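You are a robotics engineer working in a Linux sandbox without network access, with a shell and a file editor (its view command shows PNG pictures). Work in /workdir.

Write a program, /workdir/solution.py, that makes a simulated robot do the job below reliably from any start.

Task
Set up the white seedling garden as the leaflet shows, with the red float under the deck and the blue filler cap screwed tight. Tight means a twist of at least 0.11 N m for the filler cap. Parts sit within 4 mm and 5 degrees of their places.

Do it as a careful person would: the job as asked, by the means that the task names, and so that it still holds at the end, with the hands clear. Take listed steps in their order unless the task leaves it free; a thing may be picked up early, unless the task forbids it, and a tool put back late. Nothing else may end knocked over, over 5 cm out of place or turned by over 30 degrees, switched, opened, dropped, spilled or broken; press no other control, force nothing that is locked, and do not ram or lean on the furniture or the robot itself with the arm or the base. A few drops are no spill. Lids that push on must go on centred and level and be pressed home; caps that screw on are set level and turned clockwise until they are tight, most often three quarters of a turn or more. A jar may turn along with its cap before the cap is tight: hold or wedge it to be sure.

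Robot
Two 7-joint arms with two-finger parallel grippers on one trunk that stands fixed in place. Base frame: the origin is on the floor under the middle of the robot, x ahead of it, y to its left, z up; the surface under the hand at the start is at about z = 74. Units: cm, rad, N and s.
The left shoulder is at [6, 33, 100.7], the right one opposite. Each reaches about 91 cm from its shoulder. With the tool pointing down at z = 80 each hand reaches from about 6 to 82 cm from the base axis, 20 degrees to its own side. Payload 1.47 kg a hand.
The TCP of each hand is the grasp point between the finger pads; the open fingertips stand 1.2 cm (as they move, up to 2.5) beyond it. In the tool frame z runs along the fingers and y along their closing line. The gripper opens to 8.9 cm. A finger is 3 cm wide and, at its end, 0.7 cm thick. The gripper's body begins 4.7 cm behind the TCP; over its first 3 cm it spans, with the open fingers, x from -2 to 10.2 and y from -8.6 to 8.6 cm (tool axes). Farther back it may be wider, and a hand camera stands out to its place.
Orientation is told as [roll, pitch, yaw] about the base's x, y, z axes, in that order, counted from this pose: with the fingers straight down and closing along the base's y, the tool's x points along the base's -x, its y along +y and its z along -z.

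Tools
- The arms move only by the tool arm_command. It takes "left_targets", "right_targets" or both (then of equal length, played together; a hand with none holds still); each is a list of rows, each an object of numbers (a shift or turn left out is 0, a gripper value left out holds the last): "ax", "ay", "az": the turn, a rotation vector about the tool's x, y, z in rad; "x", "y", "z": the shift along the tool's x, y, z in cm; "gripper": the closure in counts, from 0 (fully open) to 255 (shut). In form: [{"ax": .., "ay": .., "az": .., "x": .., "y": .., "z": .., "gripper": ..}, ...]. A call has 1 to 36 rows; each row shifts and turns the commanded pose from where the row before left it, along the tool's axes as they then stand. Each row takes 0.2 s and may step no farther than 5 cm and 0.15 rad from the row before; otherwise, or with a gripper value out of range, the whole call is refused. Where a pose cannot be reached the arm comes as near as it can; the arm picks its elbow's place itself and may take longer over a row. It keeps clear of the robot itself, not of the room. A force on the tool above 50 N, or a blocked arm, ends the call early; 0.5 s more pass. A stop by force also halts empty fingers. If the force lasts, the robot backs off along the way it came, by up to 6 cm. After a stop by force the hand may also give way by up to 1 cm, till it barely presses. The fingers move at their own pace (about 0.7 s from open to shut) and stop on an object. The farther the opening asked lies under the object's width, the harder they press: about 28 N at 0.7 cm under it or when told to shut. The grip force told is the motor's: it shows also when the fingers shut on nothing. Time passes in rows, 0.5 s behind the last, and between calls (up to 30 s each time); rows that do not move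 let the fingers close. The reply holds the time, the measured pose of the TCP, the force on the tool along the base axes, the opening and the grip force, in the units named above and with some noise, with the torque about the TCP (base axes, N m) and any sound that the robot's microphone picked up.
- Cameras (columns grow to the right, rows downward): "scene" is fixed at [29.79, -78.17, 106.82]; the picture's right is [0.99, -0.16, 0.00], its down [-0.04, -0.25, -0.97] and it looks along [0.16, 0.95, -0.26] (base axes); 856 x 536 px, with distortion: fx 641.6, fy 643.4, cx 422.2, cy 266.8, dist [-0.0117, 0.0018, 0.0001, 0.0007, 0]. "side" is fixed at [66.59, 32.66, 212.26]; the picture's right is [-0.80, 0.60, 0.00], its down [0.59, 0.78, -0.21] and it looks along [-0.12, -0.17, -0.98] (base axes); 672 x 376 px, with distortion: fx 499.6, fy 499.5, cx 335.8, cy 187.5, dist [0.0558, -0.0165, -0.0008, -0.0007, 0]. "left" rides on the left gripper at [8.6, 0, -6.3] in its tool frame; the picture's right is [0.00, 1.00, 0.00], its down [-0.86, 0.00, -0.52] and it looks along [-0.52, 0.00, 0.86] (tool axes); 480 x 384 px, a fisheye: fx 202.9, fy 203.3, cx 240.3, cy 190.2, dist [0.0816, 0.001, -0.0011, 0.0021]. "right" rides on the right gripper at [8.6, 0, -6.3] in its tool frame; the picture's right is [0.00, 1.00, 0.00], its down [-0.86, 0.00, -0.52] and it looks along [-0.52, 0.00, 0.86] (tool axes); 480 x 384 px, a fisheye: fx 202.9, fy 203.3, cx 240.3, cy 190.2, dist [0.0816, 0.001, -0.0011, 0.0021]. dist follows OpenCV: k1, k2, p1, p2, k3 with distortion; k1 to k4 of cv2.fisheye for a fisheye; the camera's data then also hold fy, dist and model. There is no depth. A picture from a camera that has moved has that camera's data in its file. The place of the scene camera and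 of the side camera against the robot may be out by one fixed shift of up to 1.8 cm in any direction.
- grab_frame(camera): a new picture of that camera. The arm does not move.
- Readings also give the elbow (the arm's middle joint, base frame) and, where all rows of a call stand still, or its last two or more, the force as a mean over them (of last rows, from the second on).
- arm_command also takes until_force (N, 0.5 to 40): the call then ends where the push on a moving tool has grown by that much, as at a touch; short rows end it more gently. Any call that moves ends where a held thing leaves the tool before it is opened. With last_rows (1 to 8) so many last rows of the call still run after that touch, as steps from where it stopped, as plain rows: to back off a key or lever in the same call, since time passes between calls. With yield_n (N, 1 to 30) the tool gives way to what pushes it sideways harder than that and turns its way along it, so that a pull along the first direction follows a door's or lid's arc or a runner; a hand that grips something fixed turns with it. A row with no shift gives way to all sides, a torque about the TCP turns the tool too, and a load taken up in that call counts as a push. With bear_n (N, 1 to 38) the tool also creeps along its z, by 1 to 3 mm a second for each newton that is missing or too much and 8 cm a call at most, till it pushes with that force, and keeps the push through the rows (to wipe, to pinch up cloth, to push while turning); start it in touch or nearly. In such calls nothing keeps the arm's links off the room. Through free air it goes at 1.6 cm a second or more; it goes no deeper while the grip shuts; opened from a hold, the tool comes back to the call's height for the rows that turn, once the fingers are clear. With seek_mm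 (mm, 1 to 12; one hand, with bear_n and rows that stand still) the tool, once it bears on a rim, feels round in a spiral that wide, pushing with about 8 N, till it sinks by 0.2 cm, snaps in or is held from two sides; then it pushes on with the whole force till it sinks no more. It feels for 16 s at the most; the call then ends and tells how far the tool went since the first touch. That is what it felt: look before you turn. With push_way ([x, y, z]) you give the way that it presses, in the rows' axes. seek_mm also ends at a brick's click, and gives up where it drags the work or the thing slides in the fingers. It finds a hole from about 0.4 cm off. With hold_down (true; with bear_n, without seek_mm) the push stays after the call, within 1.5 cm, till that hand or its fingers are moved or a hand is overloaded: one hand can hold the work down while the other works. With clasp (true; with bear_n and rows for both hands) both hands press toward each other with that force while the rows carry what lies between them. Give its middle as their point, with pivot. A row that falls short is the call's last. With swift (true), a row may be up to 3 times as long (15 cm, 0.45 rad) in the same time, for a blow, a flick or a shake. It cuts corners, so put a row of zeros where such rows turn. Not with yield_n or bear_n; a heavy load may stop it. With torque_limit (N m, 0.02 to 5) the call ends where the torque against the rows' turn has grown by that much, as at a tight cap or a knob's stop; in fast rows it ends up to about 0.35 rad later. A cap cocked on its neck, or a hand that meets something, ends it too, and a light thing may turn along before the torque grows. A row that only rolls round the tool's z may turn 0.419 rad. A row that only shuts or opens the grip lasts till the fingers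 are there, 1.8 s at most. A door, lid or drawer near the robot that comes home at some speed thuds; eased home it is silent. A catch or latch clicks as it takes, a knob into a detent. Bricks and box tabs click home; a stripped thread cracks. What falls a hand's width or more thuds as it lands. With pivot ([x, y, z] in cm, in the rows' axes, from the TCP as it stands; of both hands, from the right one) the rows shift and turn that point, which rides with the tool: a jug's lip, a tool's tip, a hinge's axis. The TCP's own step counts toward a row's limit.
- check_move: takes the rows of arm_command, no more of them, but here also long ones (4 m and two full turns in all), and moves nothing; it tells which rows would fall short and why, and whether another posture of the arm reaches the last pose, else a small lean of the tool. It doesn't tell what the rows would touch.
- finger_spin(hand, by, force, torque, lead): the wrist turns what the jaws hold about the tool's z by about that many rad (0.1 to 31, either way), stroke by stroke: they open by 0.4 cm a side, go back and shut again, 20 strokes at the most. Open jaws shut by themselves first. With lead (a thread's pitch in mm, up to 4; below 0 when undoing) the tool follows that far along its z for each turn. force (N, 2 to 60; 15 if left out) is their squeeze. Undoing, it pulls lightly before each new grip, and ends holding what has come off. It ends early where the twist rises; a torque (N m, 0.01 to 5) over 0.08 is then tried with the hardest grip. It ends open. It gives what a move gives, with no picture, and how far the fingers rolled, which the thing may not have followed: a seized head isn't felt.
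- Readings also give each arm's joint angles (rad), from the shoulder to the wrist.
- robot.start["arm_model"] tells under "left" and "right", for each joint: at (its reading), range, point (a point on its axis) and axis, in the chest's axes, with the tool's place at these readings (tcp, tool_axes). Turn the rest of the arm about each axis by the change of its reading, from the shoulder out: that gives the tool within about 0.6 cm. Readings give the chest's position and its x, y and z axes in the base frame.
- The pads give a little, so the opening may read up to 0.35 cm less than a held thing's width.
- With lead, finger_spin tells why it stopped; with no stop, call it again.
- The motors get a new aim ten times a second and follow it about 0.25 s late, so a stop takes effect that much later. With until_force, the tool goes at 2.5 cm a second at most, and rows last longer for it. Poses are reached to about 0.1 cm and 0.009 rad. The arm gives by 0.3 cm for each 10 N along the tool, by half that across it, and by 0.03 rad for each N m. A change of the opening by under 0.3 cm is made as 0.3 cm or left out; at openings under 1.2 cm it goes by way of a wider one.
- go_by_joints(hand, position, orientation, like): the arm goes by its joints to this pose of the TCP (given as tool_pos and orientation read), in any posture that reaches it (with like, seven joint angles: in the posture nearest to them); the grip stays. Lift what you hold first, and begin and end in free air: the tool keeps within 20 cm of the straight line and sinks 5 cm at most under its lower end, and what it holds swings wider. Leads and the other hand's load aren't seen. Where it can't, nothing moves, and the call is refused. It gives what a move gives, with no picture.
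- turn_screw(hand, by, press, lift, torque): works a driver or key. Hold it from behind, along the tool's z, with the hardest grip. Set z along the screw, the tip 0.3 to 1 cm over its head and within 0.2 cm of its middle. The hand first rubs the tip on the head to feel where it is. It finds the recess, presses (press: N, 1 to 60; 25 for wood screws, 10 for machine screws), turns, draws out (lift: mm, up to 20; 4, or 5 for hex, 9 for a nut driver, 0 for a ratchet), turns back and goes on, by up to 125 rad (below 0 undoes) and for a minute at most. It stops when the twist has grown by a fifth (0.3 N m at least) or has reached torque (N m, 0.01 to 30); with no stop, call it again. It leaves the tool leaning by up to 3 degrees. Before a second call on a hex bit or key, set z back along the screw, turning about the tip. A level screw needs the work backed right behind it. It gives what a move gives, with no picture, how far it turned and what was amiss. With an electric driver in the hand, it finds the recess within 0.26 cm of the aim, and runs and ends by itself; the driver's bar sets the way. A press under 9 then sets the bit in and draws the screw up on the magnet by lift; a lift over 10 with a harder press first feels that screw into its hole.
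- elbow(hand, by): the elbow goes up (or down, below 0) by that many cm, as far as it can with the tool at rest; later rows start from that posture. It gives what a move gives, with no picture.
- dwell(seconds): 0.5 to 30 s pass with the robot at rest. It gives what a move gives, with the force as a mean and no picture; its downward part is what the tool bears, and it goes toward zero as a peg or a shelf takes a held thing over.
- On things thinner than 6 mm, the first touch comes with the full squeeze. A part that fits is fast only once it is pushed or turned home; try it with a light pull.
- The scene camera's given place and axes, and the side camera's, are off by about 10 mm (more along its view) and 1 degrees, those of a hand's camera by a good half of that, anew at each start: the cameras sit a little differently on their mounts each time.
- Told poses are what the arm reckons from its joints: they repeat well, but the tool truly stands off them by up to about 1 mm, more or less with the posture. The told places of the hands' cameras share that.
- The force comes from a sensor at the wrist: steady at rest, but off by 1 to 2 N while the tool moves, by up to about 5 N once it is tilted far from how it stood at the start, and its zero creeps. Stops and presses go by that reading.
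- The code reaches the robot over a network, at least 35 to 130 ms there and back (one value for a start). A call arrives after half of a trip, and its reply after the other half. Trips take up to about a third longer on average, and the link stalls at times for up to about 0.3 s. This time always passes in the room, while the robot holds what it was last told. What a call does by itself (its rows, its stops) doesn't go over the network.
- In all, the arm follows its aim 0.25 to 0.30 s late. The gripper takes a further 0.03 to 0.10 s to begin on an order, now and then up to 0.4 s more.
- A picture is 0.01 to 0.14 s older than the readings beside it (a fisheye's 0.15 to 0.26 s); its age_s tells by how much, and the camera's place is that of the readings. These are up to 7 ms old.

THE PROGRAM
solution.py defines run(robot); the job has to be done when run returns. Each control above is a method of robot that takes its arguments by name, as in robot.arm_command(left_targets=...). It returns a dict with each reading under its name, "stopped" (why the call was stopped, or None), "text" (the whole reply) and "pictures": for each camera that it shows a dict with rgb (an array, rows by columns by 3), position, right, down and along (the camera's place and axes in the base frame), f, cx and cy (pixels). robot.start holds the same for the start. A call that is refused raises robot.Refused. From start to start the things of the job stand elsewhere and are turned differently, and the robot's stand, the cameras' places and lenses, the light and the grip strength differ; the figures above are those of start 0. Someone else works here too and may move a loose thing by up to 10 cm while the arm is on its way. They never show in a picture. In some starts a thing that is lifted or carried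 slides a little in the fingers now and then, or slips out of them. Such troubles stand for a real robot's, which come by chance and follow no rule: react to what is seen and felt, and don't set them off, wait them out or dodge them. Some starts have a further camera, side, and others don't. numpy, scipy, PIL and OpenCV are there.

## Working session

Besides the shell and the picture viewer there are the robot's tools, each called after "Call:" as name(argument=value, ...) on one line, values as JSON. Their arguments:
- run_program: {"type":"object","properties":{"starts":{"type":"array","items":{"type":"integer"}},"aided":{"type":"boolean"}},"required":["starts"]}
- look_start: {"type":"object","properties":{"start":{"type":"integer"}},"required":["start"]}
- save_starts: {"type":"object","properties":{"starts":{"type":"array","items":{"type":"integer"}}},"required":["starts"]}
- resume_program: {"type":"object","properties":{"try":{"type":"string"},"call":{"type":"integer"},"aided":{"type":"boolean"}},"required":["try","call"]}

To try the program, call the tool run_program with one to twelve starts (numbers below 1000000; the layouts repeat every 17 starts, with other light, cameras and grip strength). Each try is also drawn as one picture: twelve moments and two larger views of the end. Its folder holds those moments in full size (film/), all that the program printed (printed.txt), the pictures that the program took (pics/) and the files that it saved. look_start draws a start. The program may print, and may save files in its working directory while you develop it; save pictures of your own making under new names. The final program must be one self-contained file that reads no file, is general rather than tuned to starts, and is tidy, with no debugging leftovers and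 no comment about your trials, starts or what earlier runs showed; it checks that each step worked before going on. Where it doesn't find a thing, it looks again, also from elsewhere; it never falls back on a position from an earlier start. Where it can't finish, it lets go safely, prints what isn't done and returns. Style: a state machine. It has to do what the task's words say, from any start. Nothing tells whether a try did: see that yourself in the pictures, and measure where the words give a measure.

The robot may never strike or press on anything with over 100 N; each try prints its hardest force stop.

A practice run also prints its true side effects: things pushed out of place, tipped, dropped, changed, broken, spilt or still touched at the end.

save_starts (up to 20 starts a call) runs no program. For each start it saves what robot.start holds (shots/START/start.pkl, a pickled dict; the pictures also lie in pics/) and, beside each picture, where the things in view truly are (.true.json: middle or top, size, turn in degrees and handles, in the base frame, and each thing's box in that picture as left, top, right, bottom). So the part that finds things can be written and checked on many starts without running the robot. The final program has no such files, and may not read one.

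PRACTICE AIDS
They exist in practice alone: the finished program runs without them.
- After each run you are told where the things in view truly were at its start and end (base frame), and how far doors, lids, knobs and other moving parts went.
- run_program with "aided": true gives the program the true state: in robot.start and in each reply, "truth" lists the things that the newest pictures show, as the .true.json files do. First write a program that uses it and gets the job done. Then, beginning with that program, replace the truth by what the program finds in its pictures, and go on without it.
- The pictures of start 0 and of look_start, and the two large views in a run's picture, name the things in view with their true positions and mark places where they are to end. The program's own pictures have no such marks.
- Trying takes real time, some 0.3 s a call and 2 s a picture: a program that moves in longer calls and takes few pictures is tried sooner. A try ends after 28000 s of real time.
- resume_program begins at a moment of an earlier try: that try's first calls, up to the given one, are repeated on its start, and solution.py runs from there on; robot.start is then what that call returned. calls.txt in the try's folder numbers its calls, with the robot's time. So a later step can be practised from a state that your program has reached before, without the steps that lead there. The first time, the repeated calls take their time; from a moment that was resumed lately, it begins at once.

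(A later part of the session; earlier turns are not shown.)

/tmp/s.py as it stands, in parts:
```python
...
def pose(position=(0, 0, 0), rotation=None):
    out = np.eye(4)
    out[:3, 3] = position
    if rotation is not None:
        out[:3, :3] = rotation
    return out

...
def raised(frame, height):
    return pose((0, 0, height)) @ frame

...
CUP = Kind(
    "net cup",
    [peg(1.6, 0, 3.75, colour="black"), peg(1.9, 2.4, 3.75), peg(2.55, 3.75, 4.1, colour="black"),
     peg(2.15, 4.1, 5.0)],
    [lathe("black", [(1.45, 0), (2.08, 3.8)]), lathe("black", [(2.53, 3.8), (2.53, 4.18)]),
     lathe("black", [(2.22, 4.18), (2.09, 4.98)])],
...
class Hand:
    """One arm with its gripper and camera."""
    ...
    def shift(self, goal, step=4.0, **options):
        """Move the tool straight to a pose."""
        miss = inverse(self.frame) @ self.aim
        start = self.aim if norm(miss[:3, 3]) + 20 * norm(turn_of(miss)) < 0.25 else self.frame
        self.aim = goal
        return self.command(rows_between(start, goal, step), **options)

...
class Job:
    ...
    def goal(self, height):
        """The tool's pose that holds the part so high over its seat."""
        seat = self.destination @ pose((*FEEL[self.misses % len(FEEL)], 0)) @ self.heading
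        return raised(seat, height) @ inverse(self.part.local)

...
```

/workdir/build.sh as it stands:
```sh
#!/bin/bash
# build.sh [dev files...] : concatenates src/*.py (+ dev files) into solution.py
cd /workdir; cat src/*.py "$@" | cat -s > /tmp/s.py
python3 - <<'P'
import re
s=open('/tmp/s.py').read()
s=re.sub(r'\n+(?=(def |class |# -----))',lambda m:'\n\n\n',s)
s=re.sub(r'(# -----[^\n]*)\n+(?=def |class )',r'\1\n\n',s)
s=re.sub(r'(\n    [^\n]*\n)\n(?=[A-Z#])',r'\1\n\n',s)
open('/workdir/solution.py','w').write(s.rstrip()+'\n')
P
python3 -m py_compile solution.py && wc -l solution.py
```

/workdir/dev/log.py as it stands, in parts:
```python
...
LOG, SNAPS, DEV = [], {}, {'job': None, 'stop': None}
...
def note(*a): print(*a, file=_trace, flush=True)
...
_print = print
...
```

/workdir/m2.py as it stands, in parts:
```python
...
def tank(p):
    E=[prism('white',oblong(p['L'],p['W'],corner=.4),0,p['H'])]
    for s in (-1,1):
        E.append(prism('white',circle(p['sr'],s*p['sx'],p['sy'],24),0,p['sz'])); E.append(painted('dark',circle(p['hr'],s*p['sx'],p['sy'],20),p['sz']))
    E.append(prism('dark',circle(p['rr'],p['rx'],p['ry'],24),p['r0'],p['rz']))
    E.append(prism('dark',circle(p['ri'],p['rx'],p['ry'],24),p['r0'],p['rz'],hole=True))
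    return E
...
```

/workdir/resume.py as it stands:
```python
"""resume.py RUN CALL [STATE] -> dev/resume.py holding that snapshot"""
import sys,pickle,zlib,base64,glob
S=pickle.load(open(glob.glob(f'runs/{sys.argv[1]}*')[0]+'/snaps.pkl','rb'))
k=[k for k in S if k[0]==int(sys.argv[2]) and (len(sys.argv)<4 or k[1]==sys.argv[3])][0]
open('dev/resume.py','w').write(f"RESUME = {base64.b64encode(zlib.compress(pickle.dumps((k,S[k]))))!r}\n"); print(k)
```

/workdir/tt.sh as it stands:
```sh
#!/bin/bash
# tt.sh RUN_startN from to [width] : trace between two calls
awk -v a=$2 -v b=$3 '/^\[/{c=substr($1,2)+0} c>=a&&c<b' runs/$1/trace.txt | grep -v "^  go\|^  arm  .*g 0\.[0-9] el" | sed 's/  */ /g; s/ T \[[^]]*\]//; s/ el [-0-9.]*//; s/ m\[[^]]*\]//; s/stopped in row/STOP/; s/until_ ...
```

```bash
cd /workdir; ./tt.sh 065_start314 0 999 150 | head -120
```

```text
[150] SEAT t=229
 arm {'uf': 4.0} [65.68,-19.21,83.97] F [-0.3,0.2,0.1] w 3.47 g 27.0 3.2s STOP 13d): the force on the tool changed by as much as was asked; the
 arm {'bear_n': 7} [65.76,-19.19,83.95] F [-1.5,-0.6,7.0] w 3.47 g 27.5 2.3s 
 arm [65.71,-19.19,83.95] F [0.8,-0.1,1.6] w 3.47 g 27.3 0.8s 
[153] TIGHTEN t=235 off [ -0.02 0.07 0.82 -0.01 0.08 -135.25]
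 arm {'torque_limit': 0.15,'bear_n': 6} [65.59,-19.21,83.88] F [0.4,1.7,5.2] w 3.47 g 27.1 4.5s 
 arm [65.54,-19.26,83.88] F [0.0,1.1,1.2] w 3.47 g 27.3 0.8s 
 arm [65.62,-19.16,83.85] F [0.1,0.2,-0.4] w 3.52 g 27.9 1.6s 
 arm {'torque_limit': 0.15,'bear_n': 6} [65.68,-19.2,83.72] F [0.5,0.8,5.2] w 3.52 g 27.1 6.9s 
 arm [65.54,-19.21,83.7] F [0.2,1.2,2.3] w 3.52 g 28.1 0.8s 
 arm [65.63,-19.18,83.97] F [0.1,0.9,-0.5] w 3.55 g 27.9 1.0s 
SAY Setback: the cap doesn't get tight
[171] RECOVER t=272
[171] CHOOSE t=272
[171] SEARCH t=272
 pic 0
 pic 1
 pic 2
 best cap 0.88 130 d [ 0.13 0.06 0.27 -0.32 -1.7 -0. ] lean 0.03
 find cap lean 1.6 z 76 17[ 67.4 -63.2] 7[53.6 15.6] 6[ 70.5 -68.6]
 find cap lean 1.6 z 82 17[59. 3.6] 10[ 58.9 -20.1]
 pic 3
 pic 4
 pic 5
 best cap 0.90 263 d [ 0. -0.01 -0. -0.82 0.05 0. ] lean 0.03
 best cap 0.51 116 d [ 0.08 0.02 0.17 48.61 -78.66 -26.53] lean 1.57
 PIN cap True [ 65.61 -19.3 81.99] lean 0.03 
[190] CHOOSE t=307
[190] APPROACH t=307 filler cap [ 65.59 -19.3 ] right tilt 0.00
 pic 6
 fit cap 0.88 45 d [-0.02 0. -0. 0. 0. 0. ]
[194] GRASP t=317
 arm {'uf': 4.0} [65.68,-19.27,87.72] F [-0.5,0.2,-0.4] w 5.25 g 0.1 2.3s 
 pic 7
 fit cap 0.89 89 d [-0. 0. -0. 0. -0. 0.]
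 arm {'uf': 4.0} [65.7,-19.25,84.29] F [0.1,0.4,-0.5] w 5.25 g 0.0 2.3s 
 pic 8
 fit cap 0.89 130 d [ 0.01 0.02 -0. 0. -0. 0. ]
 arm [65.67,-19.25,84.29] F [0.4,2.7,-0.5] w 3.52 g 28.2 1.9s 
 arm [65.62,-19.29,84.98] F [-0.5,1.0,-2.0] w 3.52 g 27.9 1.2s 
 arm [65.71,-19.26,84.3] F [-0.2,-0.2,-0.9] w 3.52 g 27.7 1.3s 
HOOKED True tare -0.6
[206] TIGHTEN t=332 off [ 0.07 0.08 0.46 -0.75 -2.17 -128.2 ]
 arm {'torque_limit': 0.15,'bear_n': 6} [65.61,-19.31,84.21] F [-1.8,-0.4,6.4] w 3.52 g 28.0 4.9s 
 arm [65.53,-19.32,84.19] F [0.9,0.0,1.7] w 3.52 g 27.6 0.8s 
 arm [65.54,-19.22,83.85] F [-0.3,-0.1,-0.4] w 3.55 g 27.9 1.7s 
 arm {'torque_limit': 0.15,'bear_n': 6} [65.72,-19.14,83.75] F [0.1,0.9,4.7] w 3.55 g 27.6 6.9s 
 arm [65.64,-19.21,83.76] F [0.7,0.8,2.0] w 3.55 g 27.5 0.9s 
 arm [65.54,-19.24,83.93] F [0.1,0.3,0.0] w 3.52 g 28.2 1.6s 
 arm {'torque_limit': 0.15,'bear_n': 6} [65.65,-19.26,83.79] F [-0.4,0.1,5.8] w 3.52 g 27.9 6.9s 
 arm [65.6,-19.28,83.8] F [0.9,0.0,1.5] w 3.52 g 28.1 0.9s 
 arm [65.61,-19.24,83.95] F [0.0,0.2,-0.4] w 3.52 g 28.4 1.6s 
 arm {'torque_limit': 0.15,'bear_n': 6} [65.62,-19.21,83.93] F [0.1,0.4,-0.1] w 3.52 g 27.8 3.0s STOP 11d): the torque grew by the amount asked; the c
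 arm {'bear_n': 6} [65.64,-19.21,83.93] F [-4.3,-1.1,7.7] w 3.52 g 28.2 1.3s 
 dwell [-4.3, -0.9, 7.5] [-0.04, 0.12, 0.18]
 arm {'bear_n': 6} [65.64,-19.2,83.93] F [-3.2,-1.1,5.9] w 3.52 g 27.5 1.2s 
 dwell [-3.1, -1.1, 5.9] [-0.04, 0.12, 0.2]
 arm {'bear_n': 6} [65.64,-19.2,83.92] F [-3.3,-0.8,5.9] w 3.52 g 28.3 1.3s 
 dwell [-3.0, -0.9, 5.8] [-0.01, 0.15, 0.2]
 arm {'bear_n': 6} [65.69,-19.22,83.91] F [-2.2,-0.9,5.7] w 3.52 g 28.1 1.3s 
 dwell [-2.2, -0.8, 5.5] [-0.07, 0.1, 0.61]
 arm [65.64,-19.21,83.91] F [-1.3,-0.2,2.2] w 3.52 g 28.1 0.9s 
[241] RELEASE t=400 off [ 0. 0.09 0.13 0.76 -0.12 -87.24]
[243] CHECK t=403
 pic 9
 fit tank 0.70 295 d [ 0.07 -0.01 0. 0. 0. -0.03]
 pic 10
 pic 11
 fit tank 0.75 994 d [-0. 0.06 -0. 0. 0. -0.03]
 fit cap 0.92 135 d [ 0.03 0. 0.04 -0.16 0.02 -0. ]
 fit cap 0.92 135 d [ 0.03 0.01 0.04 -1.39 -0.03 0. ]
[252] CHOOSE t=416
cpu 14.171740622
```

View /workdir/runs/065_start314/film.png

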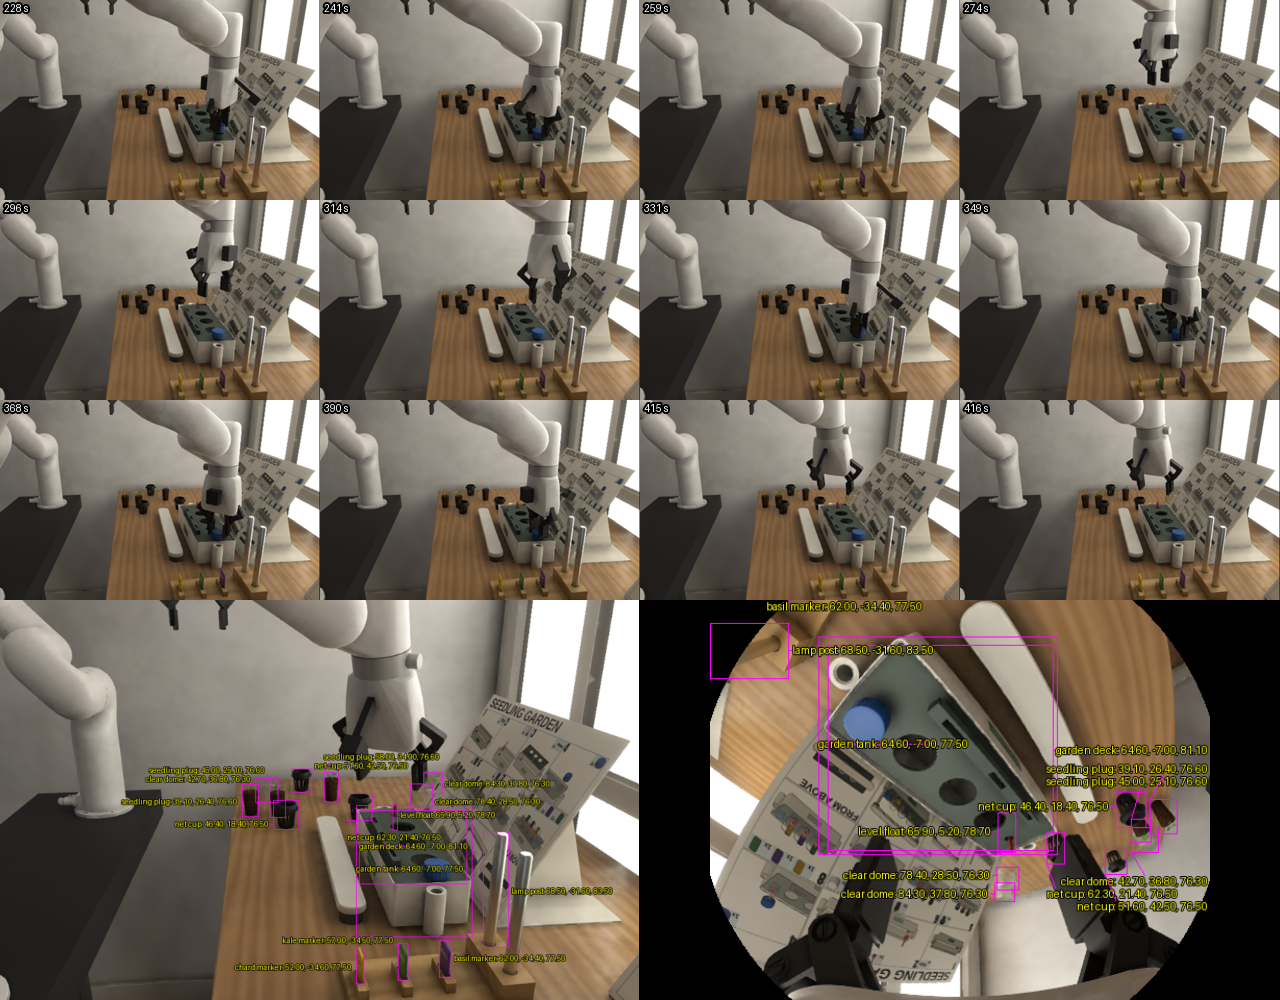

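```bash
cd /workdir && grep -n "Step(\|Step = \|class Step" -A3 src/d_parts.py src/i_plan.py | head -80; ./tt.sh 058_start314 140 175 150 | head -60; cat runs/057_start314/printed.txt; sed -n 140,165p runs/057_start314/calls.txt | cut -c1-200
```

```text
src/i_plan.py:9:Step = namedtuple("Step", "name kind base seat lead push seek drop fall play long",
src/i_plan.py-10-                  defaults=(0, 0, 0, 0, 0.4, False))
src/i_plan.py-11-PLACES = ("at the float's end", "in the middle", "at the cap's end")
src/i_plan.py-12-
--
src/i_plan.py:15:    return [Step(f"{kind.name} {place}", kind, "deck", pose((x, HOLE_Y, z)), lead, **options)
src/i_plan.py-16-            for place, x in zip(PLACES, HOLE_XS)]
src/i_plan.py-17-
src/i_plan.py-18-
--
src/i_plan.py:20:    [Step("float", FLOAT, "tank", pose((STEM_X, HOLE_Y, FLOOR)), 1.7, drop=0.1, fall=1.5, play=0.8)],
src/i_plan.py:21:    [Step("deck", DECK, "tank", pose((0, 0, LEDGE)), 2.7, push=6, long=True)],
src/i_plan.py:22:    [Step("filler cap", CAP, "deck", pose((NECK_X, HOLE_Y, 0.65)), 1.6, push=7, seek=4, drop=0.7)],
src/i_plan.py-23-    in_holes(CUP, PLATE - 3.75, 3.75, drop=0.8, fall=3.0, play=1.5),
src/i_plan.py-24-    in_holes(PLUG, PLATE - 3.35, 4.6, drop=0.7, fall=6.0, play=1.9),
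src/i_plan.py-25-    in_holes(DOME, PLATE + 0.4, 3.0, push=7, seek=4),
src/i_plan.py:26:    [Step(kind.name, kind, "deck", upright(x, RAIL_Y, 0.7, np.pi / 2), 1.2, push=5)
src/i_plan.py-27-     for kind, x in zip(MARKERS, HOLE_XS)],
src/i_plan.py:28:    [Step(f"post {place}", POST, "tank", pose((x, 0, 3.0)), 3.5, push=8, seek=4, play=1.7)
src/i_plan.py-29-     for place, x in zip(PLACES[::2], (-SOCKET_X, SOCKET_X))],
src/i_plan.py:30:    [Step("lamp bar", BAR, "tank", pose((0, 0, 18.3)), 1.7, push=8, seek=4, long=True)]]
src/i_plan.py-31-
src/i_plan.py-32-
src/i_plan.py-33-def aside(kind, seat):
--
src/i_plan.py:35:    return Step(kind.name, kind, None, seat, 0, drop=0.1, fall=5.0)
src/i_plan.py-36-
src/i_plan.py-37-
src/i_plan.py-38-def places_aside(room, part):
[140] CARRY t=218
[144] AIM t=224
 pic 37
 fit cap 0.86 27 d [-0.03 0.05 -0.03 -0.04 -0.03 -0. ]
 fit tank 0.78 267 d [-0.03 -0.01 0. 0. 0. -0.05]
 arm {'uf': 4.0} [65.65,-19.24,86.06] F [0.3,0.2,-0.3] w 3.52 g 27.4 1.8s 
 pic 38
 fit cap 0.90 54 d [-0.03 0.07 -0.03 -0.06 -0.04 -0. ]
 fit tank 0.75 507 d [ 0.01 -0.02 0. 0. 0. 0.02]
 arm {'uf': 4.0} [65.65,-19.24,86.07] F [0.3,0.1,-0.5] w 3.52 g 28.0 1.2s 
[150] SEAT t=229
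 arm {'uf': 4.0} [65.65,-19.23,84.41] F [0.3,0.2,0.0] w 3.52 g 27.9 2.8s STOP 10d): the force on the tool changed by as much as was asked; the
 arm {'bear_n': 7} [65.72,-19.21,84.42] F [-1.3,-0.5,6.6] w 3.52 g 28.3 2.3s 
 arm [65.68,-19.22,84.42] F [1.1,0.0,1.4] w 3.52 g 28.2 0.8s 
[153] TIGHTEN t=235 off [ 0.01 0.04 0.69 0.12 0.13 -135.25]
 arm {'torque_limit': 0.15,'bear_n': 6} [65.55,-19.19,84.34] F [-0.3,0.8,5.3] w 3.52 g 28.0 4.5s 
 arm [65.55,-19.26,84.35] F [-0.3,0.8,1.3] w 3.52 g 27.9 0.8s 
 arm [65.56,-19.19,83.91] F [0.2,0.0,-0.6] w 3.52 g 28.1 1.6s 
 arm {'torque_limit': 0.15,'bear_n': 6} [65.72,-19.09,83.8] F [0.2,1.4,5.7] w 3.52 g 27.6 6.9s 
 arm [65.62,-19.15,83.79] F [1.6,2.2,-0.4] w 3.52 g 28.0 0.8s 
 arm [65.59,-19.23,83.92] F [-0.3,0.6,-0.1] w 3.55 g 28.2 1.1s 
 arm {'torque_limit': 0.15,'bear_n': 6} [65.68,-19.2,83.81] F [-0.9,1.4,6.4] w 3.55 g 28.0 7.0s 
 arm [65.63,-19.2,83.81] F [1.3,0.7,1.7] w 3.55 g 28.1 0.8s 
 arm [65.65,-19.3,83.89] F [0.2,0.4,-0.6] w 3.52 g 28.3 1.0s 
 arm {'torque_limit': 0.15,'bear_n': 6} [65.68,-19.11,83.78] F [-0.2,1.0,6.5] w 3.52 g 27.2 6.9s 
 arm [65.57,-19.09,83.79] F [1.7,1.6,2.1] w 3.52 g 27.5 0.9s 
 arm [65.54,-19.22,83.89] F [-0.1,0.2,-0.5] w 3.52 g 27.9 1.6s 
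 arm {'torque_limit': 0.15,'bear_n': 6} [65.69,-19.17,83.79] F [-1.3,0.1,0.4] w 3.52 g 27.6 7.3s STOP 31d): the torque grew by the amount asked; the c
 arm {'bear_n': 6} [65.71,-19.15,83.79] F [-4.9,-1.0,7.2] w 3.52 g 27.8 1.3s 
 dwell [-4.8, -0.8, 7.4] [-0.08, 0.11, 0.19]
 arm {'bear_n': 6} [65.71,-19.15,83.78] F [-3.8,-1.1,6.1] w 3.52 g 27.9 1.2s 
 dwell [-3.9, -1.0, 6.0] [-0.08, 0.08, 0.21]
 arm [65.69,-19.13,83.79] F [-1.1,-0.5,1.2] w 3.52 g 28.0 0.8s 
Setback: the tank isn't where it was
The tank is nowhere to be seen.
Not done: filler cap, net cup at the float's end, net cup in the middle, net cup at the cap's end, plug at the float's end, plug in the middle, plug at the cap's end, dome at the float's end, dome in the middle, dome at the cap's end, green marker, purple marker, yellow marker, post at the float's end, post at the cap's end, lamp bar
140 225.8 s arm_command
141 227.3 s arm_command
142 228.9 s go_by_joints
143 230.1 s go_by_joints
144 231.4 s go_by_joints
145 232.7 s go_by_joints
146 233.8 s dwell
147 233.9 s grab_frame
148 235.6 s arm_command
149 236.7 s dwell
150 236.8 s grab_frame
151 237.8 s arm_command
152 240.5 s arm_command
153 242.7 s arm_command
154 243.6 s arm_command
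155 244.8 s arm_command
156 247.0 s arm_command
157 248.2 s dwell
158 248.2 s grab_frame
159 250.8 s go_by_joints
160 251.9 s dwell
161 252.0 s grab_frame
162 253.3 s go_by_joints
163 254.4 s dwell
164 254.5 s grab_frame
165 257.0 s go_by_joints
```

```bash
cd /workdir && for r in 059 060 061 062 063 064; do echo == $r; head -12 runs/${r}_start314/trace.txt | cut -c1-140; done; sed -n 80,140p dev/log.py
```

```text
== 059
== 060
== 061
[153] TIGHTEN t=235 off [   0.01    0.04    0.69    0.12    0.13 -135.25]
  arm {'torque_limit': 0.15,'bear_n': 6} [65.61,-19.17,84.0] m[ 0.03  0.18 -0.42] F [-1.7,1.6,5.8] T [-0.05,0.12,0.04] w 3.47 g 27.8 el -24.
  arm  [65.61,-19.28,83.97] m[ 0.   -0.11 -0.03] F [0.2,1.9,1.8] T [-0.05,0.04,0.01] w 3.47 g 27.3 el -24.8 0.9s 
  arm  [65.57,-19.39,83.87] m[-0.04 -0.11 -0.1 ] F [0.1,0.3,-0.5] T [-0.04,0.02,0.01] w 4.32 g 0.0 el -24.8 1.0s 
  arm  [65.48,-19.38,83.9] m[-0.09 -0.14 -0.03] F [0.3,0.3,-0.6] T [-0.04,0.04,0.01] w 4.32 g 0.1 el -24.8 0.9s 
  arm  [65.67,-19.08,83.84] m[ 0.1   0.16 -0.09] F [0.1,-0.1,-0.9] T [0.01,0.01,0.01] w 4.32 g 0.1 el -30.7 5.1s 
  arm  [65.63,-19.2,84.0] m[0.06 0.04 0.07] F [0.1,0.0,-0.4] T [0.0,0.01,0.01] w 4.32 g 0.2 el -30.9 0.8s 
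  arm  [65.57,-19.25,83.96] m[ 0.   -0.01  0.03] F [-0.1,0.1,-0.5] T [-0.02,0.04,0.01] w 3.52 g 28.2 el -30.89 1.3s 
  arm {'torque_limit': 0.15,'bear_n': 6} [65.71,-19.1,83.82] m[ 0.14  0.14 -0.11] F [1.4,0.6,5.7] T [-0.09,0.16,0.03] w 3.52 g 28.0 el -25.0
  arm  [65.66,-19.09,83.82] m[-0.05  0.01  0.  ] F [0.5,1.2,3.0] T [0.05,-0.07,0.01] w 3.52 g 28.1 el -24.99 0.8s 
  arm  [65.55,-19.2,83.65] m[-0.11 -0.11 -0.17] F [0.0,0.3,-0.7] T [-0.03,0.0,0.01] w 4.35 g 0.1 el -24.99 1.1s 
  arm  [65.43,-19.38,83.76] m[-0.14 -0.14 -0.17] F [0.1,0.6,-0.7] T [-0.08,0.02,0.01] w 4.35 g 0.1 el -25.1 0.8s 
== 062
[151] SEAT t=245
  arm {'until_force': 4.0} [65.63,-19.18,84.07] m[-0.02  0.03 -0.11] F [1.2,-0.2,1.8] T [-0.06,0.1,-0.01] w 3.47 g 27.6 el -28.32 0.8s 
  arm {'bear_n': 7} [65.62,-19.18,84.07] m[-0.03  0.03 -0.11] F [-1.8,-0.5,6.8] T [-0.11,0.17,0.0] w 3.47 g 27.1 el -28.32 2.2s 
  arm  [65.61,-19.18,84.07] m[-0.01  0.    0.  ] F [0.9,0.2,0.4] T [-0.08,0.05,0.0] w 3.47 g 27.7 el -28.32 0.9s 
  arm  [65.54,-19.23,84.67] m[-0.07 -0.05 -0.1 ] F [0.2,0.3,-1.6] T [-0.21,0.0,0.01] w 3.47 g 27.9 el -28.32 1.2s 
  arm  [65.61,-19.21,84.15] m[ 0.   -0.03  0.08] F [0.6,0.1,-1.4] T [-0.09,0.09,0.01] w 3.47 g 27.5 el -28.29 1.1s 
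HOOKED True tare -0.4
[157] TIGHTEN t=253 off [  -0.     -0.03    0.27   -0.      0.24 -135.02]
  arm {'torque_limit': 0.15,'bear_n': 6} [65.57,-19.17,83.99] m[-0.05  0.11 -0.08] F [-5.1,0.5,6.2] T [-0.1,0.07,0.04] w 3.47 g 27.4 el -24.
  arm  [65.56,-19.17,83.99] m[-0.01  0.    0.  ] F [-2.7,0.9,1.8] T [-0.05,0.0,0.0] w 3.47 g 28.4 el -24.7 0.8s 
  arm  [65.67,-19.24,83.95] m[ 0.11 -0.07 -0.04] F [-0.1,0.2,-0.5] T [-0.03,-0.02,0.01] w 4.32 g 0.1 el -24.71 1.0s 
  arm  [65.65,-19.34,83.85] m[ 0.08 -0.1  -0.08] F [0.0,0.4,-0.6] T [-0.06,0.0,0.01] w 4.32 g 0.1 el -24.71 0.9s 
== 063
  arm  [64.44,-19.24,86.01] m[-0.01 -0.03 -0.02] F [0.1,0.3,-0.5] T [-0.04,0.02,0.02] w 3.52 g 27.9 el -28.4 1.0s 
[151] SEAT t=230
  arm {'until_force': 4.0} [64.49,-19.24,85.3] m[ 0.04 -0.03  1.27] F [0.2,0.0,0.0] T [0.01,0.03,0.01] w 3.52 g 27.8 el -28.42 1.7s stopped 
  arm {'bear_n': 7,'seek_mm': 4} [64.65,-19.14,85.25] m[ 0.16  0.1  -0.05] F [-1.8,-1.3,6.6] T [-0.04,0.03,0.01] w 3.52 g 28.0 el -28.3 17.3
     ! [('the right tool went since the first touch', [0.07, 0.08, 0.0])]
  arm  [64.52,-19.06,85.27] m[-0.13  0.08  0.02] F [0.4,0.0,0.2] T [-0.03,0.02,0.01] w 3.52 g 27.6 el -28.3 0.8s 
  arm  [64.5,-19.04,85.88] m[-0.02  0.02 -0.09] F [0.3,0.0,-0.7] T [0.0,0.05,0.01] w 3.52 g 28.2 el -28.4 1.3s 
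HOOKED False tare -0.4
  arm  [64.48,-18.97,87.86] m[-0.03  0.07  0.03] F [0.2,0.1,-0.7] T [-0.02,0.03,0.0] w 3.52 g 27.5 el -28.5 1.6s 
[157] EXAMINE t=255
  pic 0
  go left [65.12 -7.31 94.58] q [0.37 0.72 0.1  1.24 0.64 1.02 1.65] dq 0.01 dp 0.08 w 8.88 2.7s 
== 064
[150] SEAT t=229
  arm {'until_force': 4.0} [65.67,-19.22,84.42] m[ 0.02 -0.01  0.99] F [0.4,0.3,0.1] T [-0.01,0.08,0.0] w 3.52 g 27.2 el -28.2 2.8s stopped 
  arm {'bear_n': 7,'seek_mm': 4} [65.73,-20.08,84.31] m[ 0.06 -0.86 -0.11] F [2.8,5.2,5.0] T [-0.06,0.14,-0.01] w 3.52 g 27.6 el -28.38 17.4
     ! [('the right tool went since the first touch', [-0.02, -0.88, -0.1])]
  arm  [65.58,-20.2,84.31] m[-0.15 -0.12  0.  ] F [3.0,4.2,2.1] T [-0.04,0.14,-0.1] w 3.52 g 27.5 el -28.5 0.9s 
  arm  [65.5,-20.45,84.8] m[-0.08 -0.25 -0.21] F [0.1,2.3,-2.7] T [-0.06,-0.04,-0.09] w 3.52 g 27.4 el -28.49 1.2s 
  arm  [65.59,-20.33,84.33] m[ 0.01 -0.13  0.02] F [-0.8,-0.7,-1.3] T [-0.05,0.05,0.01] w 3.52 g 27.8 el -28.52 1.1s 
HOOKED True tare -0.4
[156] TIGHTEN t=255 off [   1.12   -0.04    1.2     0.      0.24 -136.51]
  arm  [65.6,-20.33,84.31] m[ 0.02 -0.13  0.  ] F [-1.2,-2.7,0.2] T [-0.06,0.1,0.0] w 3.52 g 27.7 el -28.52 0.8s 
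  arm  [65.61,-20.21,84.31] m[0.01 0.12 0.  ] F [0.1,0.2,-0.5] T [-0.03,0.02,0.02] w 4.32 g 0.0 el -28.37 1.1s 
  arm  [65.5,-19.45,83.9] m[-0.07 -0.21 -0.03] F [-1.7,-3.5,0.7] T [-0.07,0.01,0.02] w 4.4 g 2.0 el -28.09 0.8s 
    if not k or not T: return ''
    T = T['things'] if isinstance(T, dict) else T
    e = [carry(frame, (0, 0, k[1])) - t['centre'] for t in T if k[0] in t['name']]
    return f' e {min(e, key=norm).round(1)}' if e and min(map(norm, e)) < 4 else ''
_fit = fit
def fit(thing, views, others, spread, pivot=None, alone=False):
    m = _fit(thing, views, others, spread, pivot, alone)
    if DEV['job'] and DEV.get('state') not in ('survey', 'search') and not DEV.get('quiet') and not (np.ndim(spread) == 1 and spread[0] == 0.05):
        p = thing.frame if pivot is None else pivot
        d = inverse(p) @ m.frame @ inverse(thing.frame) @ p
        note(f"    fit {thing.name} {m.share:.2f} {m.hits:.0f} d {six(d)}{error(thing, m.frame)}")
    return m
_fit_from = fit_from
def fit_from(frames, thing, views, others, spread, pivot=None):
    DEV['quiet'] = True; m = _fit_from(frames, thing, views, others, spread, pivot); DEV['quiet'] = False
    p = thing.frame if pivot is None else pivot
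    note(f"    best {thing.name} {m.share:.2f} {m.hits:.0f} d {six(inverse(p) @ m.frame @ inverse(thing.frame) @ p)} lean {lean_of(m.frame):.2f}{error(thing, m.frame)}")
    return m
_find = Room.find
def find(self, thing, views, area, rest=STANDING, **o):
    r = _find(self, thing, views, area, rest, **o)
    if r: note(f"    find {thing.name} lean {lean_of(rest):.1f} z {rest[2, 3]:.0f}", *[f"{m.weight:.0f}{m.frame[:2, 3].round(1)}" for m in sorted(r, key=lambda m: -m.weight)[:3]])
    return r
Room.find = find
_seated = Room.is_seated
def is_seated(self, part, views):
    r = _seated(self, part, views)
    if not r: note('    DOUBT', part.name, len(views))
    return r
Room.is_seated = is_seated
_pin = Room.pin_down
def pin_down(self, thing, views):
    r = _pin(self, thing, views); note('    PIN', thing.name, r, thing.middle, f'lean {lean_of(thing.frame):.2f}', error(thing, thing.frame)); return r
Room.pin_down = pin_down
_print = print
def print(*a, **k):
    if not k: _print('SAY', *a, file=_trace, flush=True)
    _print(*a, **k) if k or not str(a[0]).startswith('Setback') and len(str(a[0])) < 60 else None
def dump():
    pickle.dump(LOG, open('log.pkl', 'wb')); pickle.dump(SNAPS, open('snaps.pkl', 'wb'))
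def traced(name):
    inner = getattr(Job, name)
    def state(job):
        n = job.room.robot.n + DEV.get('offset', 0); DEV['state'] = name
        SNAPS[n, name] = snapshot(job)
        if DEV['stop'] and DEV['stop'](job, name): return None
        o = f"[{n}] {name.upper()} t={job.room.readings['time_s']:.0f}"
        if name == 'approach': o += f" {(job.step or job.part).name} {job.part.frame[:2,3]} {job.hand.side} tilt {lean_of(job.plan.hold @ pose(rotation=TOOL_DOWN)):.2f}{'' if not job.step or job.step.base else ' ASIDE'}{'' if job.plan.slide is None else ' DRAW'}"
        if name in ('release', 'tighten'): o += f" off {six(inverse(job.room.seat_of(job.step)) @ job.part.frame)}"
        note(o)
        return inner(job)
    state.__name__ = name
    setattr(Job, name, state)
for _n in 'survey choose approach grasp carry aim seat tighten release check search recover examine put_down draw finish'.split():
    if hasattr(Job, _n): traced(_n)
RESUME = None
def run(robot):
    robot = Counted(robot); t0 = time.process_time()
    try:
        if RESUME:
            (DEV['offset'], name), s = pickle.loads(zlib.decompress(base64.b64decode(RESUME))); job = restore(robot, s)head: cannot open 'runs/059_start314/trace.txt' for reading: No such file or directory
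head: cannot open 'runs/060_start314/trace.txt' for reading: No such file or directory
```

```bash
cd /workdir && cat > dev/x.py <<'EOF'
DEV['stop'] = lambda job, name: name == 'approach' and job.step.kind is CUP
_restore = restore
def restore(robot, s):
    job = _restore(robot, s); h = job.hand; h.tare = -0.4
    job.part.frame = raised(job.part.frame, 1.1)
    job.room.tank.frame = pose((0.0, 0.0, 0)) @ job.room.tank.frame
    return job
_hooked = Hand.is_hooked
def is_hooked(self):
    r = _hooked(self); note('HOOKED', r, 'tare', self.tare); _print('HOOKED', r); return r
Hand.is_hooked = is_hooked
EOF
./build.sh dev/log.py dev/resume.py dev/x.py
```

```text
2388 solution.py
```

Call:
resume_program(try="058_start314", call=150)

```text
start 314: the program ran to its end; ended at 346 s after 60 calls; force stops 0; side effects: none; picture: runs/066_start314/film.png
truly, at the start (base frame, cm): garden tank middle [64.6, -6.9, 77.5], turned -91.0 degrees; level float middle [46.4, -31.0, 78.1], turned 65.0 degrees; garden deck middle [42.3, -5.5, 75.1], turned -90.0 degrees; net cup middle [46.4, 18.4, 76.5], turned 6.0 degrees; seedling plug middle [45.0, 25.1, 76.6], turned 8.0 degrees; clear dome middle [42.7, 36.8, 76.3], turned -149.0 degrees; kale marker middle [57.0, -34.5, 77.5], turned -89.0 degrees; net cup middle [62.3, 21.4, 76.5], turned -140.0 degrees; seedling plug middle [39.1, 26.4, 76.6], turned -36.0 degrees; clear dome middle [78.4, 28.5, 76.3], turned 18.0 degrees; basil marker middle [62.0, -34.4, 77.5], turned -89.0 degrees; net cup middle [51.6, 42.5, 76.5], turned -88.0 degrees; seedling plug middle [58.0, 34.0, 76.6], turned 71.0 degrees; clear dome middle [84.3, 37.8, 76.3], turned -96.0 degrees; chard marker middle [52.0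, -34.6, 77.5], turned -89.0 degrees; lamp post middle [68.5, -31.6, 83.5], turned -89.0 degrees
truly, at the end (base frame, cm): garden tank middle [64.6, -6.9, 77.5], turned -91.0 degrees; level float middle [65.9, 5.2, 78.7], turned 49.0 degrees; garden deck middle [64.6, -7.0, 81.1], turned -91.0 degrees; net cup middle [46.4, 18.4, 76.5], turned 6.0 degrees; seedling plug middle [45.0, 25.1, 76.6], turned 8.0 degrees; clear dome middle [42.7, 36.8, 76.3], turned -149.0 degrees; kale marker middle [57.0, -34.5, 77.5], turned -89.0 degrees; net cup middle [62.3, 21.4, 76.5], turned -140.0 degrees; seedling plug middle [39.1, 26.4, 76.6], turned -36.0 degrees; clear dome middle [78.4, 28.5, 76.3], turned 18.0 degrees; basil marker middle [62.0, -34.4, 77.5], turned -89.0 degrees; net cup middle [51.6, 42.5, 76.5], turned -88.0 degrees; seedling plug middle [58.0, 34.0, 76.6], turned 71.0 degrees; clear dome middle [84.3, 37.8, 76.3], turned -96.0 degrees; chard marker middle [52.0, -34.6, 77.5], turned -89.0 degrees; lamp post middle [68.5, -31.6, 83.5], turned -89.0 degrees
HOOKED True
```

```bash
cd /workdir && ./tt.sh 066_start314 0 999 130 | head -40; cat > dev/x.py <<'EOF'
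DEV['stop'] = lambda job, name: name == 'approach' and job.step.kind is CUP
_restore = restore
def restore(robot, s):
    job = _restore(robot, s); h = job.hand; h.tare = -0.4
    job.room.tank.frame = pose((-0.3, 0.45, 0)) @ job.room.tank.frame
    h.shift(job.goal(2.3))
    return job
_hooked = Hand.is_hooked
def is_hooked(self):
    r = _hooked(self); note('HOOKED', r, 'tare', self.tare); _print('HOOKED', r); return r
Hand.is_hooked = is_hooked
EOF
./build.sh dev/log.py dev/resume.py dev/x.py
```

```text
[150] SEAT t=229
 arm {'uf': 4.0} [65.69,-19.22,84.42] F [0.2,0.4,0.3] w 3.52 g 27.2 2.9s STOP 12d): the force on the tool changed by as much as wa
 arm {'bear_n': 7} [65.76,-19.2,84.41] F [-1.6,-0.3,7.1] w 3.52 g 27.7 2.8s 
 arm [65.71,-19.2,84.41] F [1.1,0.3,1.6] w 3.52 g 27.5 0.9s 
 arm [65.67,-19.23,84.97] F [0.4,0.6,-2.1] w 3.52 g 27.5 1.2s 
 arm [65.65,-19.22,84.41] F [0.0,-0.2,1.0] w 3.52 g 27.5 1.3s 
HOOKED True tare -0.4
[156] TIGHTEN t=240 off [ 0.01 0.01 1.78 -0.08 0.05 -135.25]
 arm {'torque_limit': 0.15,'bear_n': 6} [65.58,-19.2,84.34] F [-1.9,0.4,6.7] w 3.52 g 28.0 4.5s 
 arm [65.52,-19.26,84.34] F [0.1,0.6,0.4] w 3.52 g 27.7 0.9s 
 arm [65.55,-19.11,83.94] F [-0.1,0.2,-0.3] w 3.52 g 28.5 1.0s 
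 arm {'torque_limit': 0.15,'bear_n': 6} [65.66,-19.12,83.83] F [-2.1,2.4,6.2] w 3.52 g 27.5 6.9s 
 arm [65.65,-19.25,83.81] F [-0.3,2.3,-0.6] w 3.52 g 27.7 0.9s 
 arm [65.57,-19.28,83.99] F [-0.1,0.1,0.0] w 3.55 g 28.1 1.6s 
 arm {'torque_limit': 0.15,'bear_n': 6} [65.71,-19.1,83.86] F [-0.6,0.9,6.3] w 3.55 g 28.4 6.9s 
 arm [65.62,-19.12,83.87] F [0.8,1.7,1.1] w 3.55 g 27.8 0.9s 
 arm [65.59,-19.19,83.95] F [-0.1,0.6,-0.4] w 3.52 g 27.8 1.6s 
 arm {'torque_limit': 0.15,'bear_n': 6} [65.65,-19.19,83.78] F [-1.7,0.7,6.9] w 3.52 g 27.9 6.9s 
 arm [65.59,-19.21,83.81] F [0.8,1.3,0.9] w 3.52 g 28.6 0.9s 
 arm [65.62,-19.19,83.9] F [-0.2,0.2,-0.5] w 3.52 g 28.3 1.0s 
 arm {'torque_limit': 0.15,'bear_n': 6} [65.68,-19.17,83.79] F [-0.3,1.0,-0.8] w 3.52 g 28.2 7.3s STOP 31d): the torque grew by th
 arm {'bear_n': 6} [65.7,-19.16,83.79] F [-4.9,0.7,8.7] w 3.52 g 27.6 1.2s 
 dwell [-4.8, 0.9, 8.7] [-0.09, 0.15, 0.19]
 arm {'bear_n': 6} [65.7,-19.16,83.79] F [-2.8,1.0,5.6] w 3.52 g 27.7 1.3s 
 dwell [-2.7, 0.9, 5.4] [-0.01, 0.15, 0.2]
 arm {'bear_n': 6} [65.7,-19.16,83.78] F [-3.7,0.5,7.1] w 3.52 g 28.2 1.2s 
 dwell [-3.8, 0.4, 7.4] [-0.07, 0.14, 0.2]
 arm {'bear_n': 6} [65.71,-19.2,83.78] F [-3.9,0.1,7.4] w 3.52 g 28.3 1.3s 
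 dwell [-3.9, 0.2, 7.4] [-0.06, 0.15, 0.47]
 arm [65.67,-19.21,83.78] F [-1.8,-0.1,0.3] w 3.52 g 27.6 0.8s 
[199] RELEASE t=329 off [ -0.02 0.12 -0. 0.3 0.45 -170.16]
[201] CHECK t=331
 pic 0
 fit tank 0.75 284 d [-0.04 0.03 0. 0. 0. 0.05]
 pic 1
 pic 2
 fit tank 0.77 993 d [ 0.05 0.04 0. 0. 0. -0.08]
 fit cap 0.92 135 d [ 0.03 0.01 0.05 -0.15 0.25 -0. ]
 fit cap 0.92 135 d [ 0.04 0.01 0.06 -1.14 1.22 0. ]
[210] CHOOSE t=346
2388 solution.py
```

Call:
resume_program(try="058_start314", call=150)

```text
start 314: the program ran to its end; ended at 357 s after 60 calls; force stops 0; side effects: none; picture: runs/067_start314/film.png
truly, at the start (base frame, cm): garden tank middle [64.6, -6.9, 77.5], turned -91.0 degrees; level float middle [46.4, -31.0, 78.1], turned 65.0 degrees; garden deck middle [42.3, -5.5, 75.1], turned -90.0 degrees; net cup middle [46.4, 18.4, 76.5], turned 6.0 degrees; seedling plug middle [45.0, 25.1, 76.6], turned 8.0 degrees; clear dome middle [42.7, 36.8, 76.3], turned -149.0 degrees; kale marker middle [57.0, -34.5, 77.5], turned -89.0 degrees; net cup middle [62.3, 21.4, 76.5], turned -140.0 degrees; seedling plug middle [39.1, 26.4, 76.6], turned -36.0 degrees; clear dome middle [78.4, 28.5, 76.3], turned 18.0 degrees; basil marker middle [62.0, -34.4, 77.5], turned -89.0 degrees; net cup middle [51.6, 42.5, 76.5], turned -88.0 degrees; seedling plug middle [58.0, 34.0, 76.6], turned 71.0 degrees; clear dome middle [84.3, 37.8, 76.3], turned -96.0 degrees; chard marker middle [52.0, -34.6, 77.5], turned -89.0 degrees; lamp post middle [68.5, -31.6, 83.5], turned -89.0 degrees
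truly, at the end (base frame, cm): garden tank middle [64.5, -7.0, 77.5], turned -91.0 degrees; level float middle [65.9, 5.1, 78.7], turned 48.0 degrees; garden deck middle [64.6, -7.0, 81.1], turned -91.0 degrees; net cup middle [46.4, 18.4, 76.5], turned 6.0 degrees; seedling plug middle [45.0, 25.1, 76.6], turned 8.0 degrees; clear dome middle [42.7, 36.8, 76.3], turned -149.0 degrees; kale marker middle [57.0, -34.5, 77.5], turned -89.0 degrees; net cup middle [62.3, 21.4, 76.5], turned -140.0 degrees; seedling plug middle [39.1, 26.4, 76.6], turned -36.0 degrees; clear dome middle [78.4, 28.5, 76.3], turned 18.0 degrees; basil marker middle [62.0, -34.4, 77.5], turned -89.0 degrees; net cup middle [51.6, 42.5, 76.5], turned -88.0 degrees; seedling plug middle [58.0, 34.0, 76.6], turned 71.0 degrees; clear dome middle [84.3, 37.8, 76.3], turned -96.0 degrees; chard marker middle [52.0, -34.6, 77.5], turned -89.0 degrees; lamp post middle [68.5, -31.6, 83.5], turned -89.0 degrees
HOOKED False
```

```bash
cd /workdir && ./tt.sh 067_start314 0 999 130 | head -22; ./build.sh dev/log.py; cp -r src src_067
```

```text
 arm [65.36,-18.77,86.05] F [0.1,0.1,-0.4] w 3.52 g 27.9 0.8s 
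[151] SEAT t=230
 arm {'uf': 4.0} [65.38,-18.78,85.3] F [0.1,0.2,0.0] w 3.52 g 27.8 2.0s STOP 7 ): the force on the tool changed by as much as was 
 arm {'bear_n': 7} [65.47,-18.76,85.26] F [-1.5,-0.6,6.5] w 3.52 g 28.0 2.6s 
 arm [65.4,-18.74,85.28] F [0.8,-0.1,1.9] w 3.52 g 27.7 0.9s 
 arm [65.38,-18.79,85.77] F [0.2,-0.1,-0.8] w 3.52 g 27.4 1.2s 
HOOKED False tare -0.4
 arm {'bear_n': 7,'seek_mm': 4} [65.49,-19.36,84.4] F [0.1,0.4,0.6] w 3.52 g 27.3 15.5s STOP 12d): it sank and bears again,or is h
 ! [('the right tool went since the first touch', [0.07, -0.65, -0.88])]
 arm [65.5,-19.35,84.4] F [-0.3,0.1,-0.3] w 3.52 g 27.7 0.9s 
[158] TIGHTEN t=255 off [ 0.58 0.14 0.67 -0.37 -0.39 -135.25]
 pic 0
 fit tank 0.76 220 d [ 0.56 0.21 0. 0. 0. -0.59]
 arm {'torque_limit': 0.15,'bear_n': 6} [65.39,-19.39,84.33] F [-2.5,1.6,4.6] w 3.52 g 27.9 4.5s 
 arm [65.38,-19.41,84.33] F [0.8,3.1,0.9] w 3.52 g 27.8 0.9s 
 arm [65.32,-19.4,83.92] F [0.1,0.2,-0.7] w 3.52 g 27.8 1.3s 
 arm {'torque_limit': 0.15,'bear_n': 6} [65.54,-19.16,83.79] F [0.6,0.1,5.3] w 3.52 g 28.0 6.9s 
 arm [65.45,-19.2,83.81] F [1.3,0.8,1.9] w 3.52 g 27.7 0.8s 
 arm [65.32,-19.32,83.97] F [0.2,0.6,-0.6] w 3.55 g 27.6 1.0s 
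 arm {'torque_limit': 0.15,'bear_n': 6} [65.45,-19.29,83.82] F [-1.0,0.9,6.5] w 3.55 g 28.2 6.9s 
 arm [65.4,-19.27,83.81] F [1.2,1.6,1.3] w 3.55 g 28.0 0.9s 
 arm [65.32,-19.37,83.96] F [0.0,0.4,-0.6] w 3.52 g 28.2 1.0s 
2372 solution.py
```

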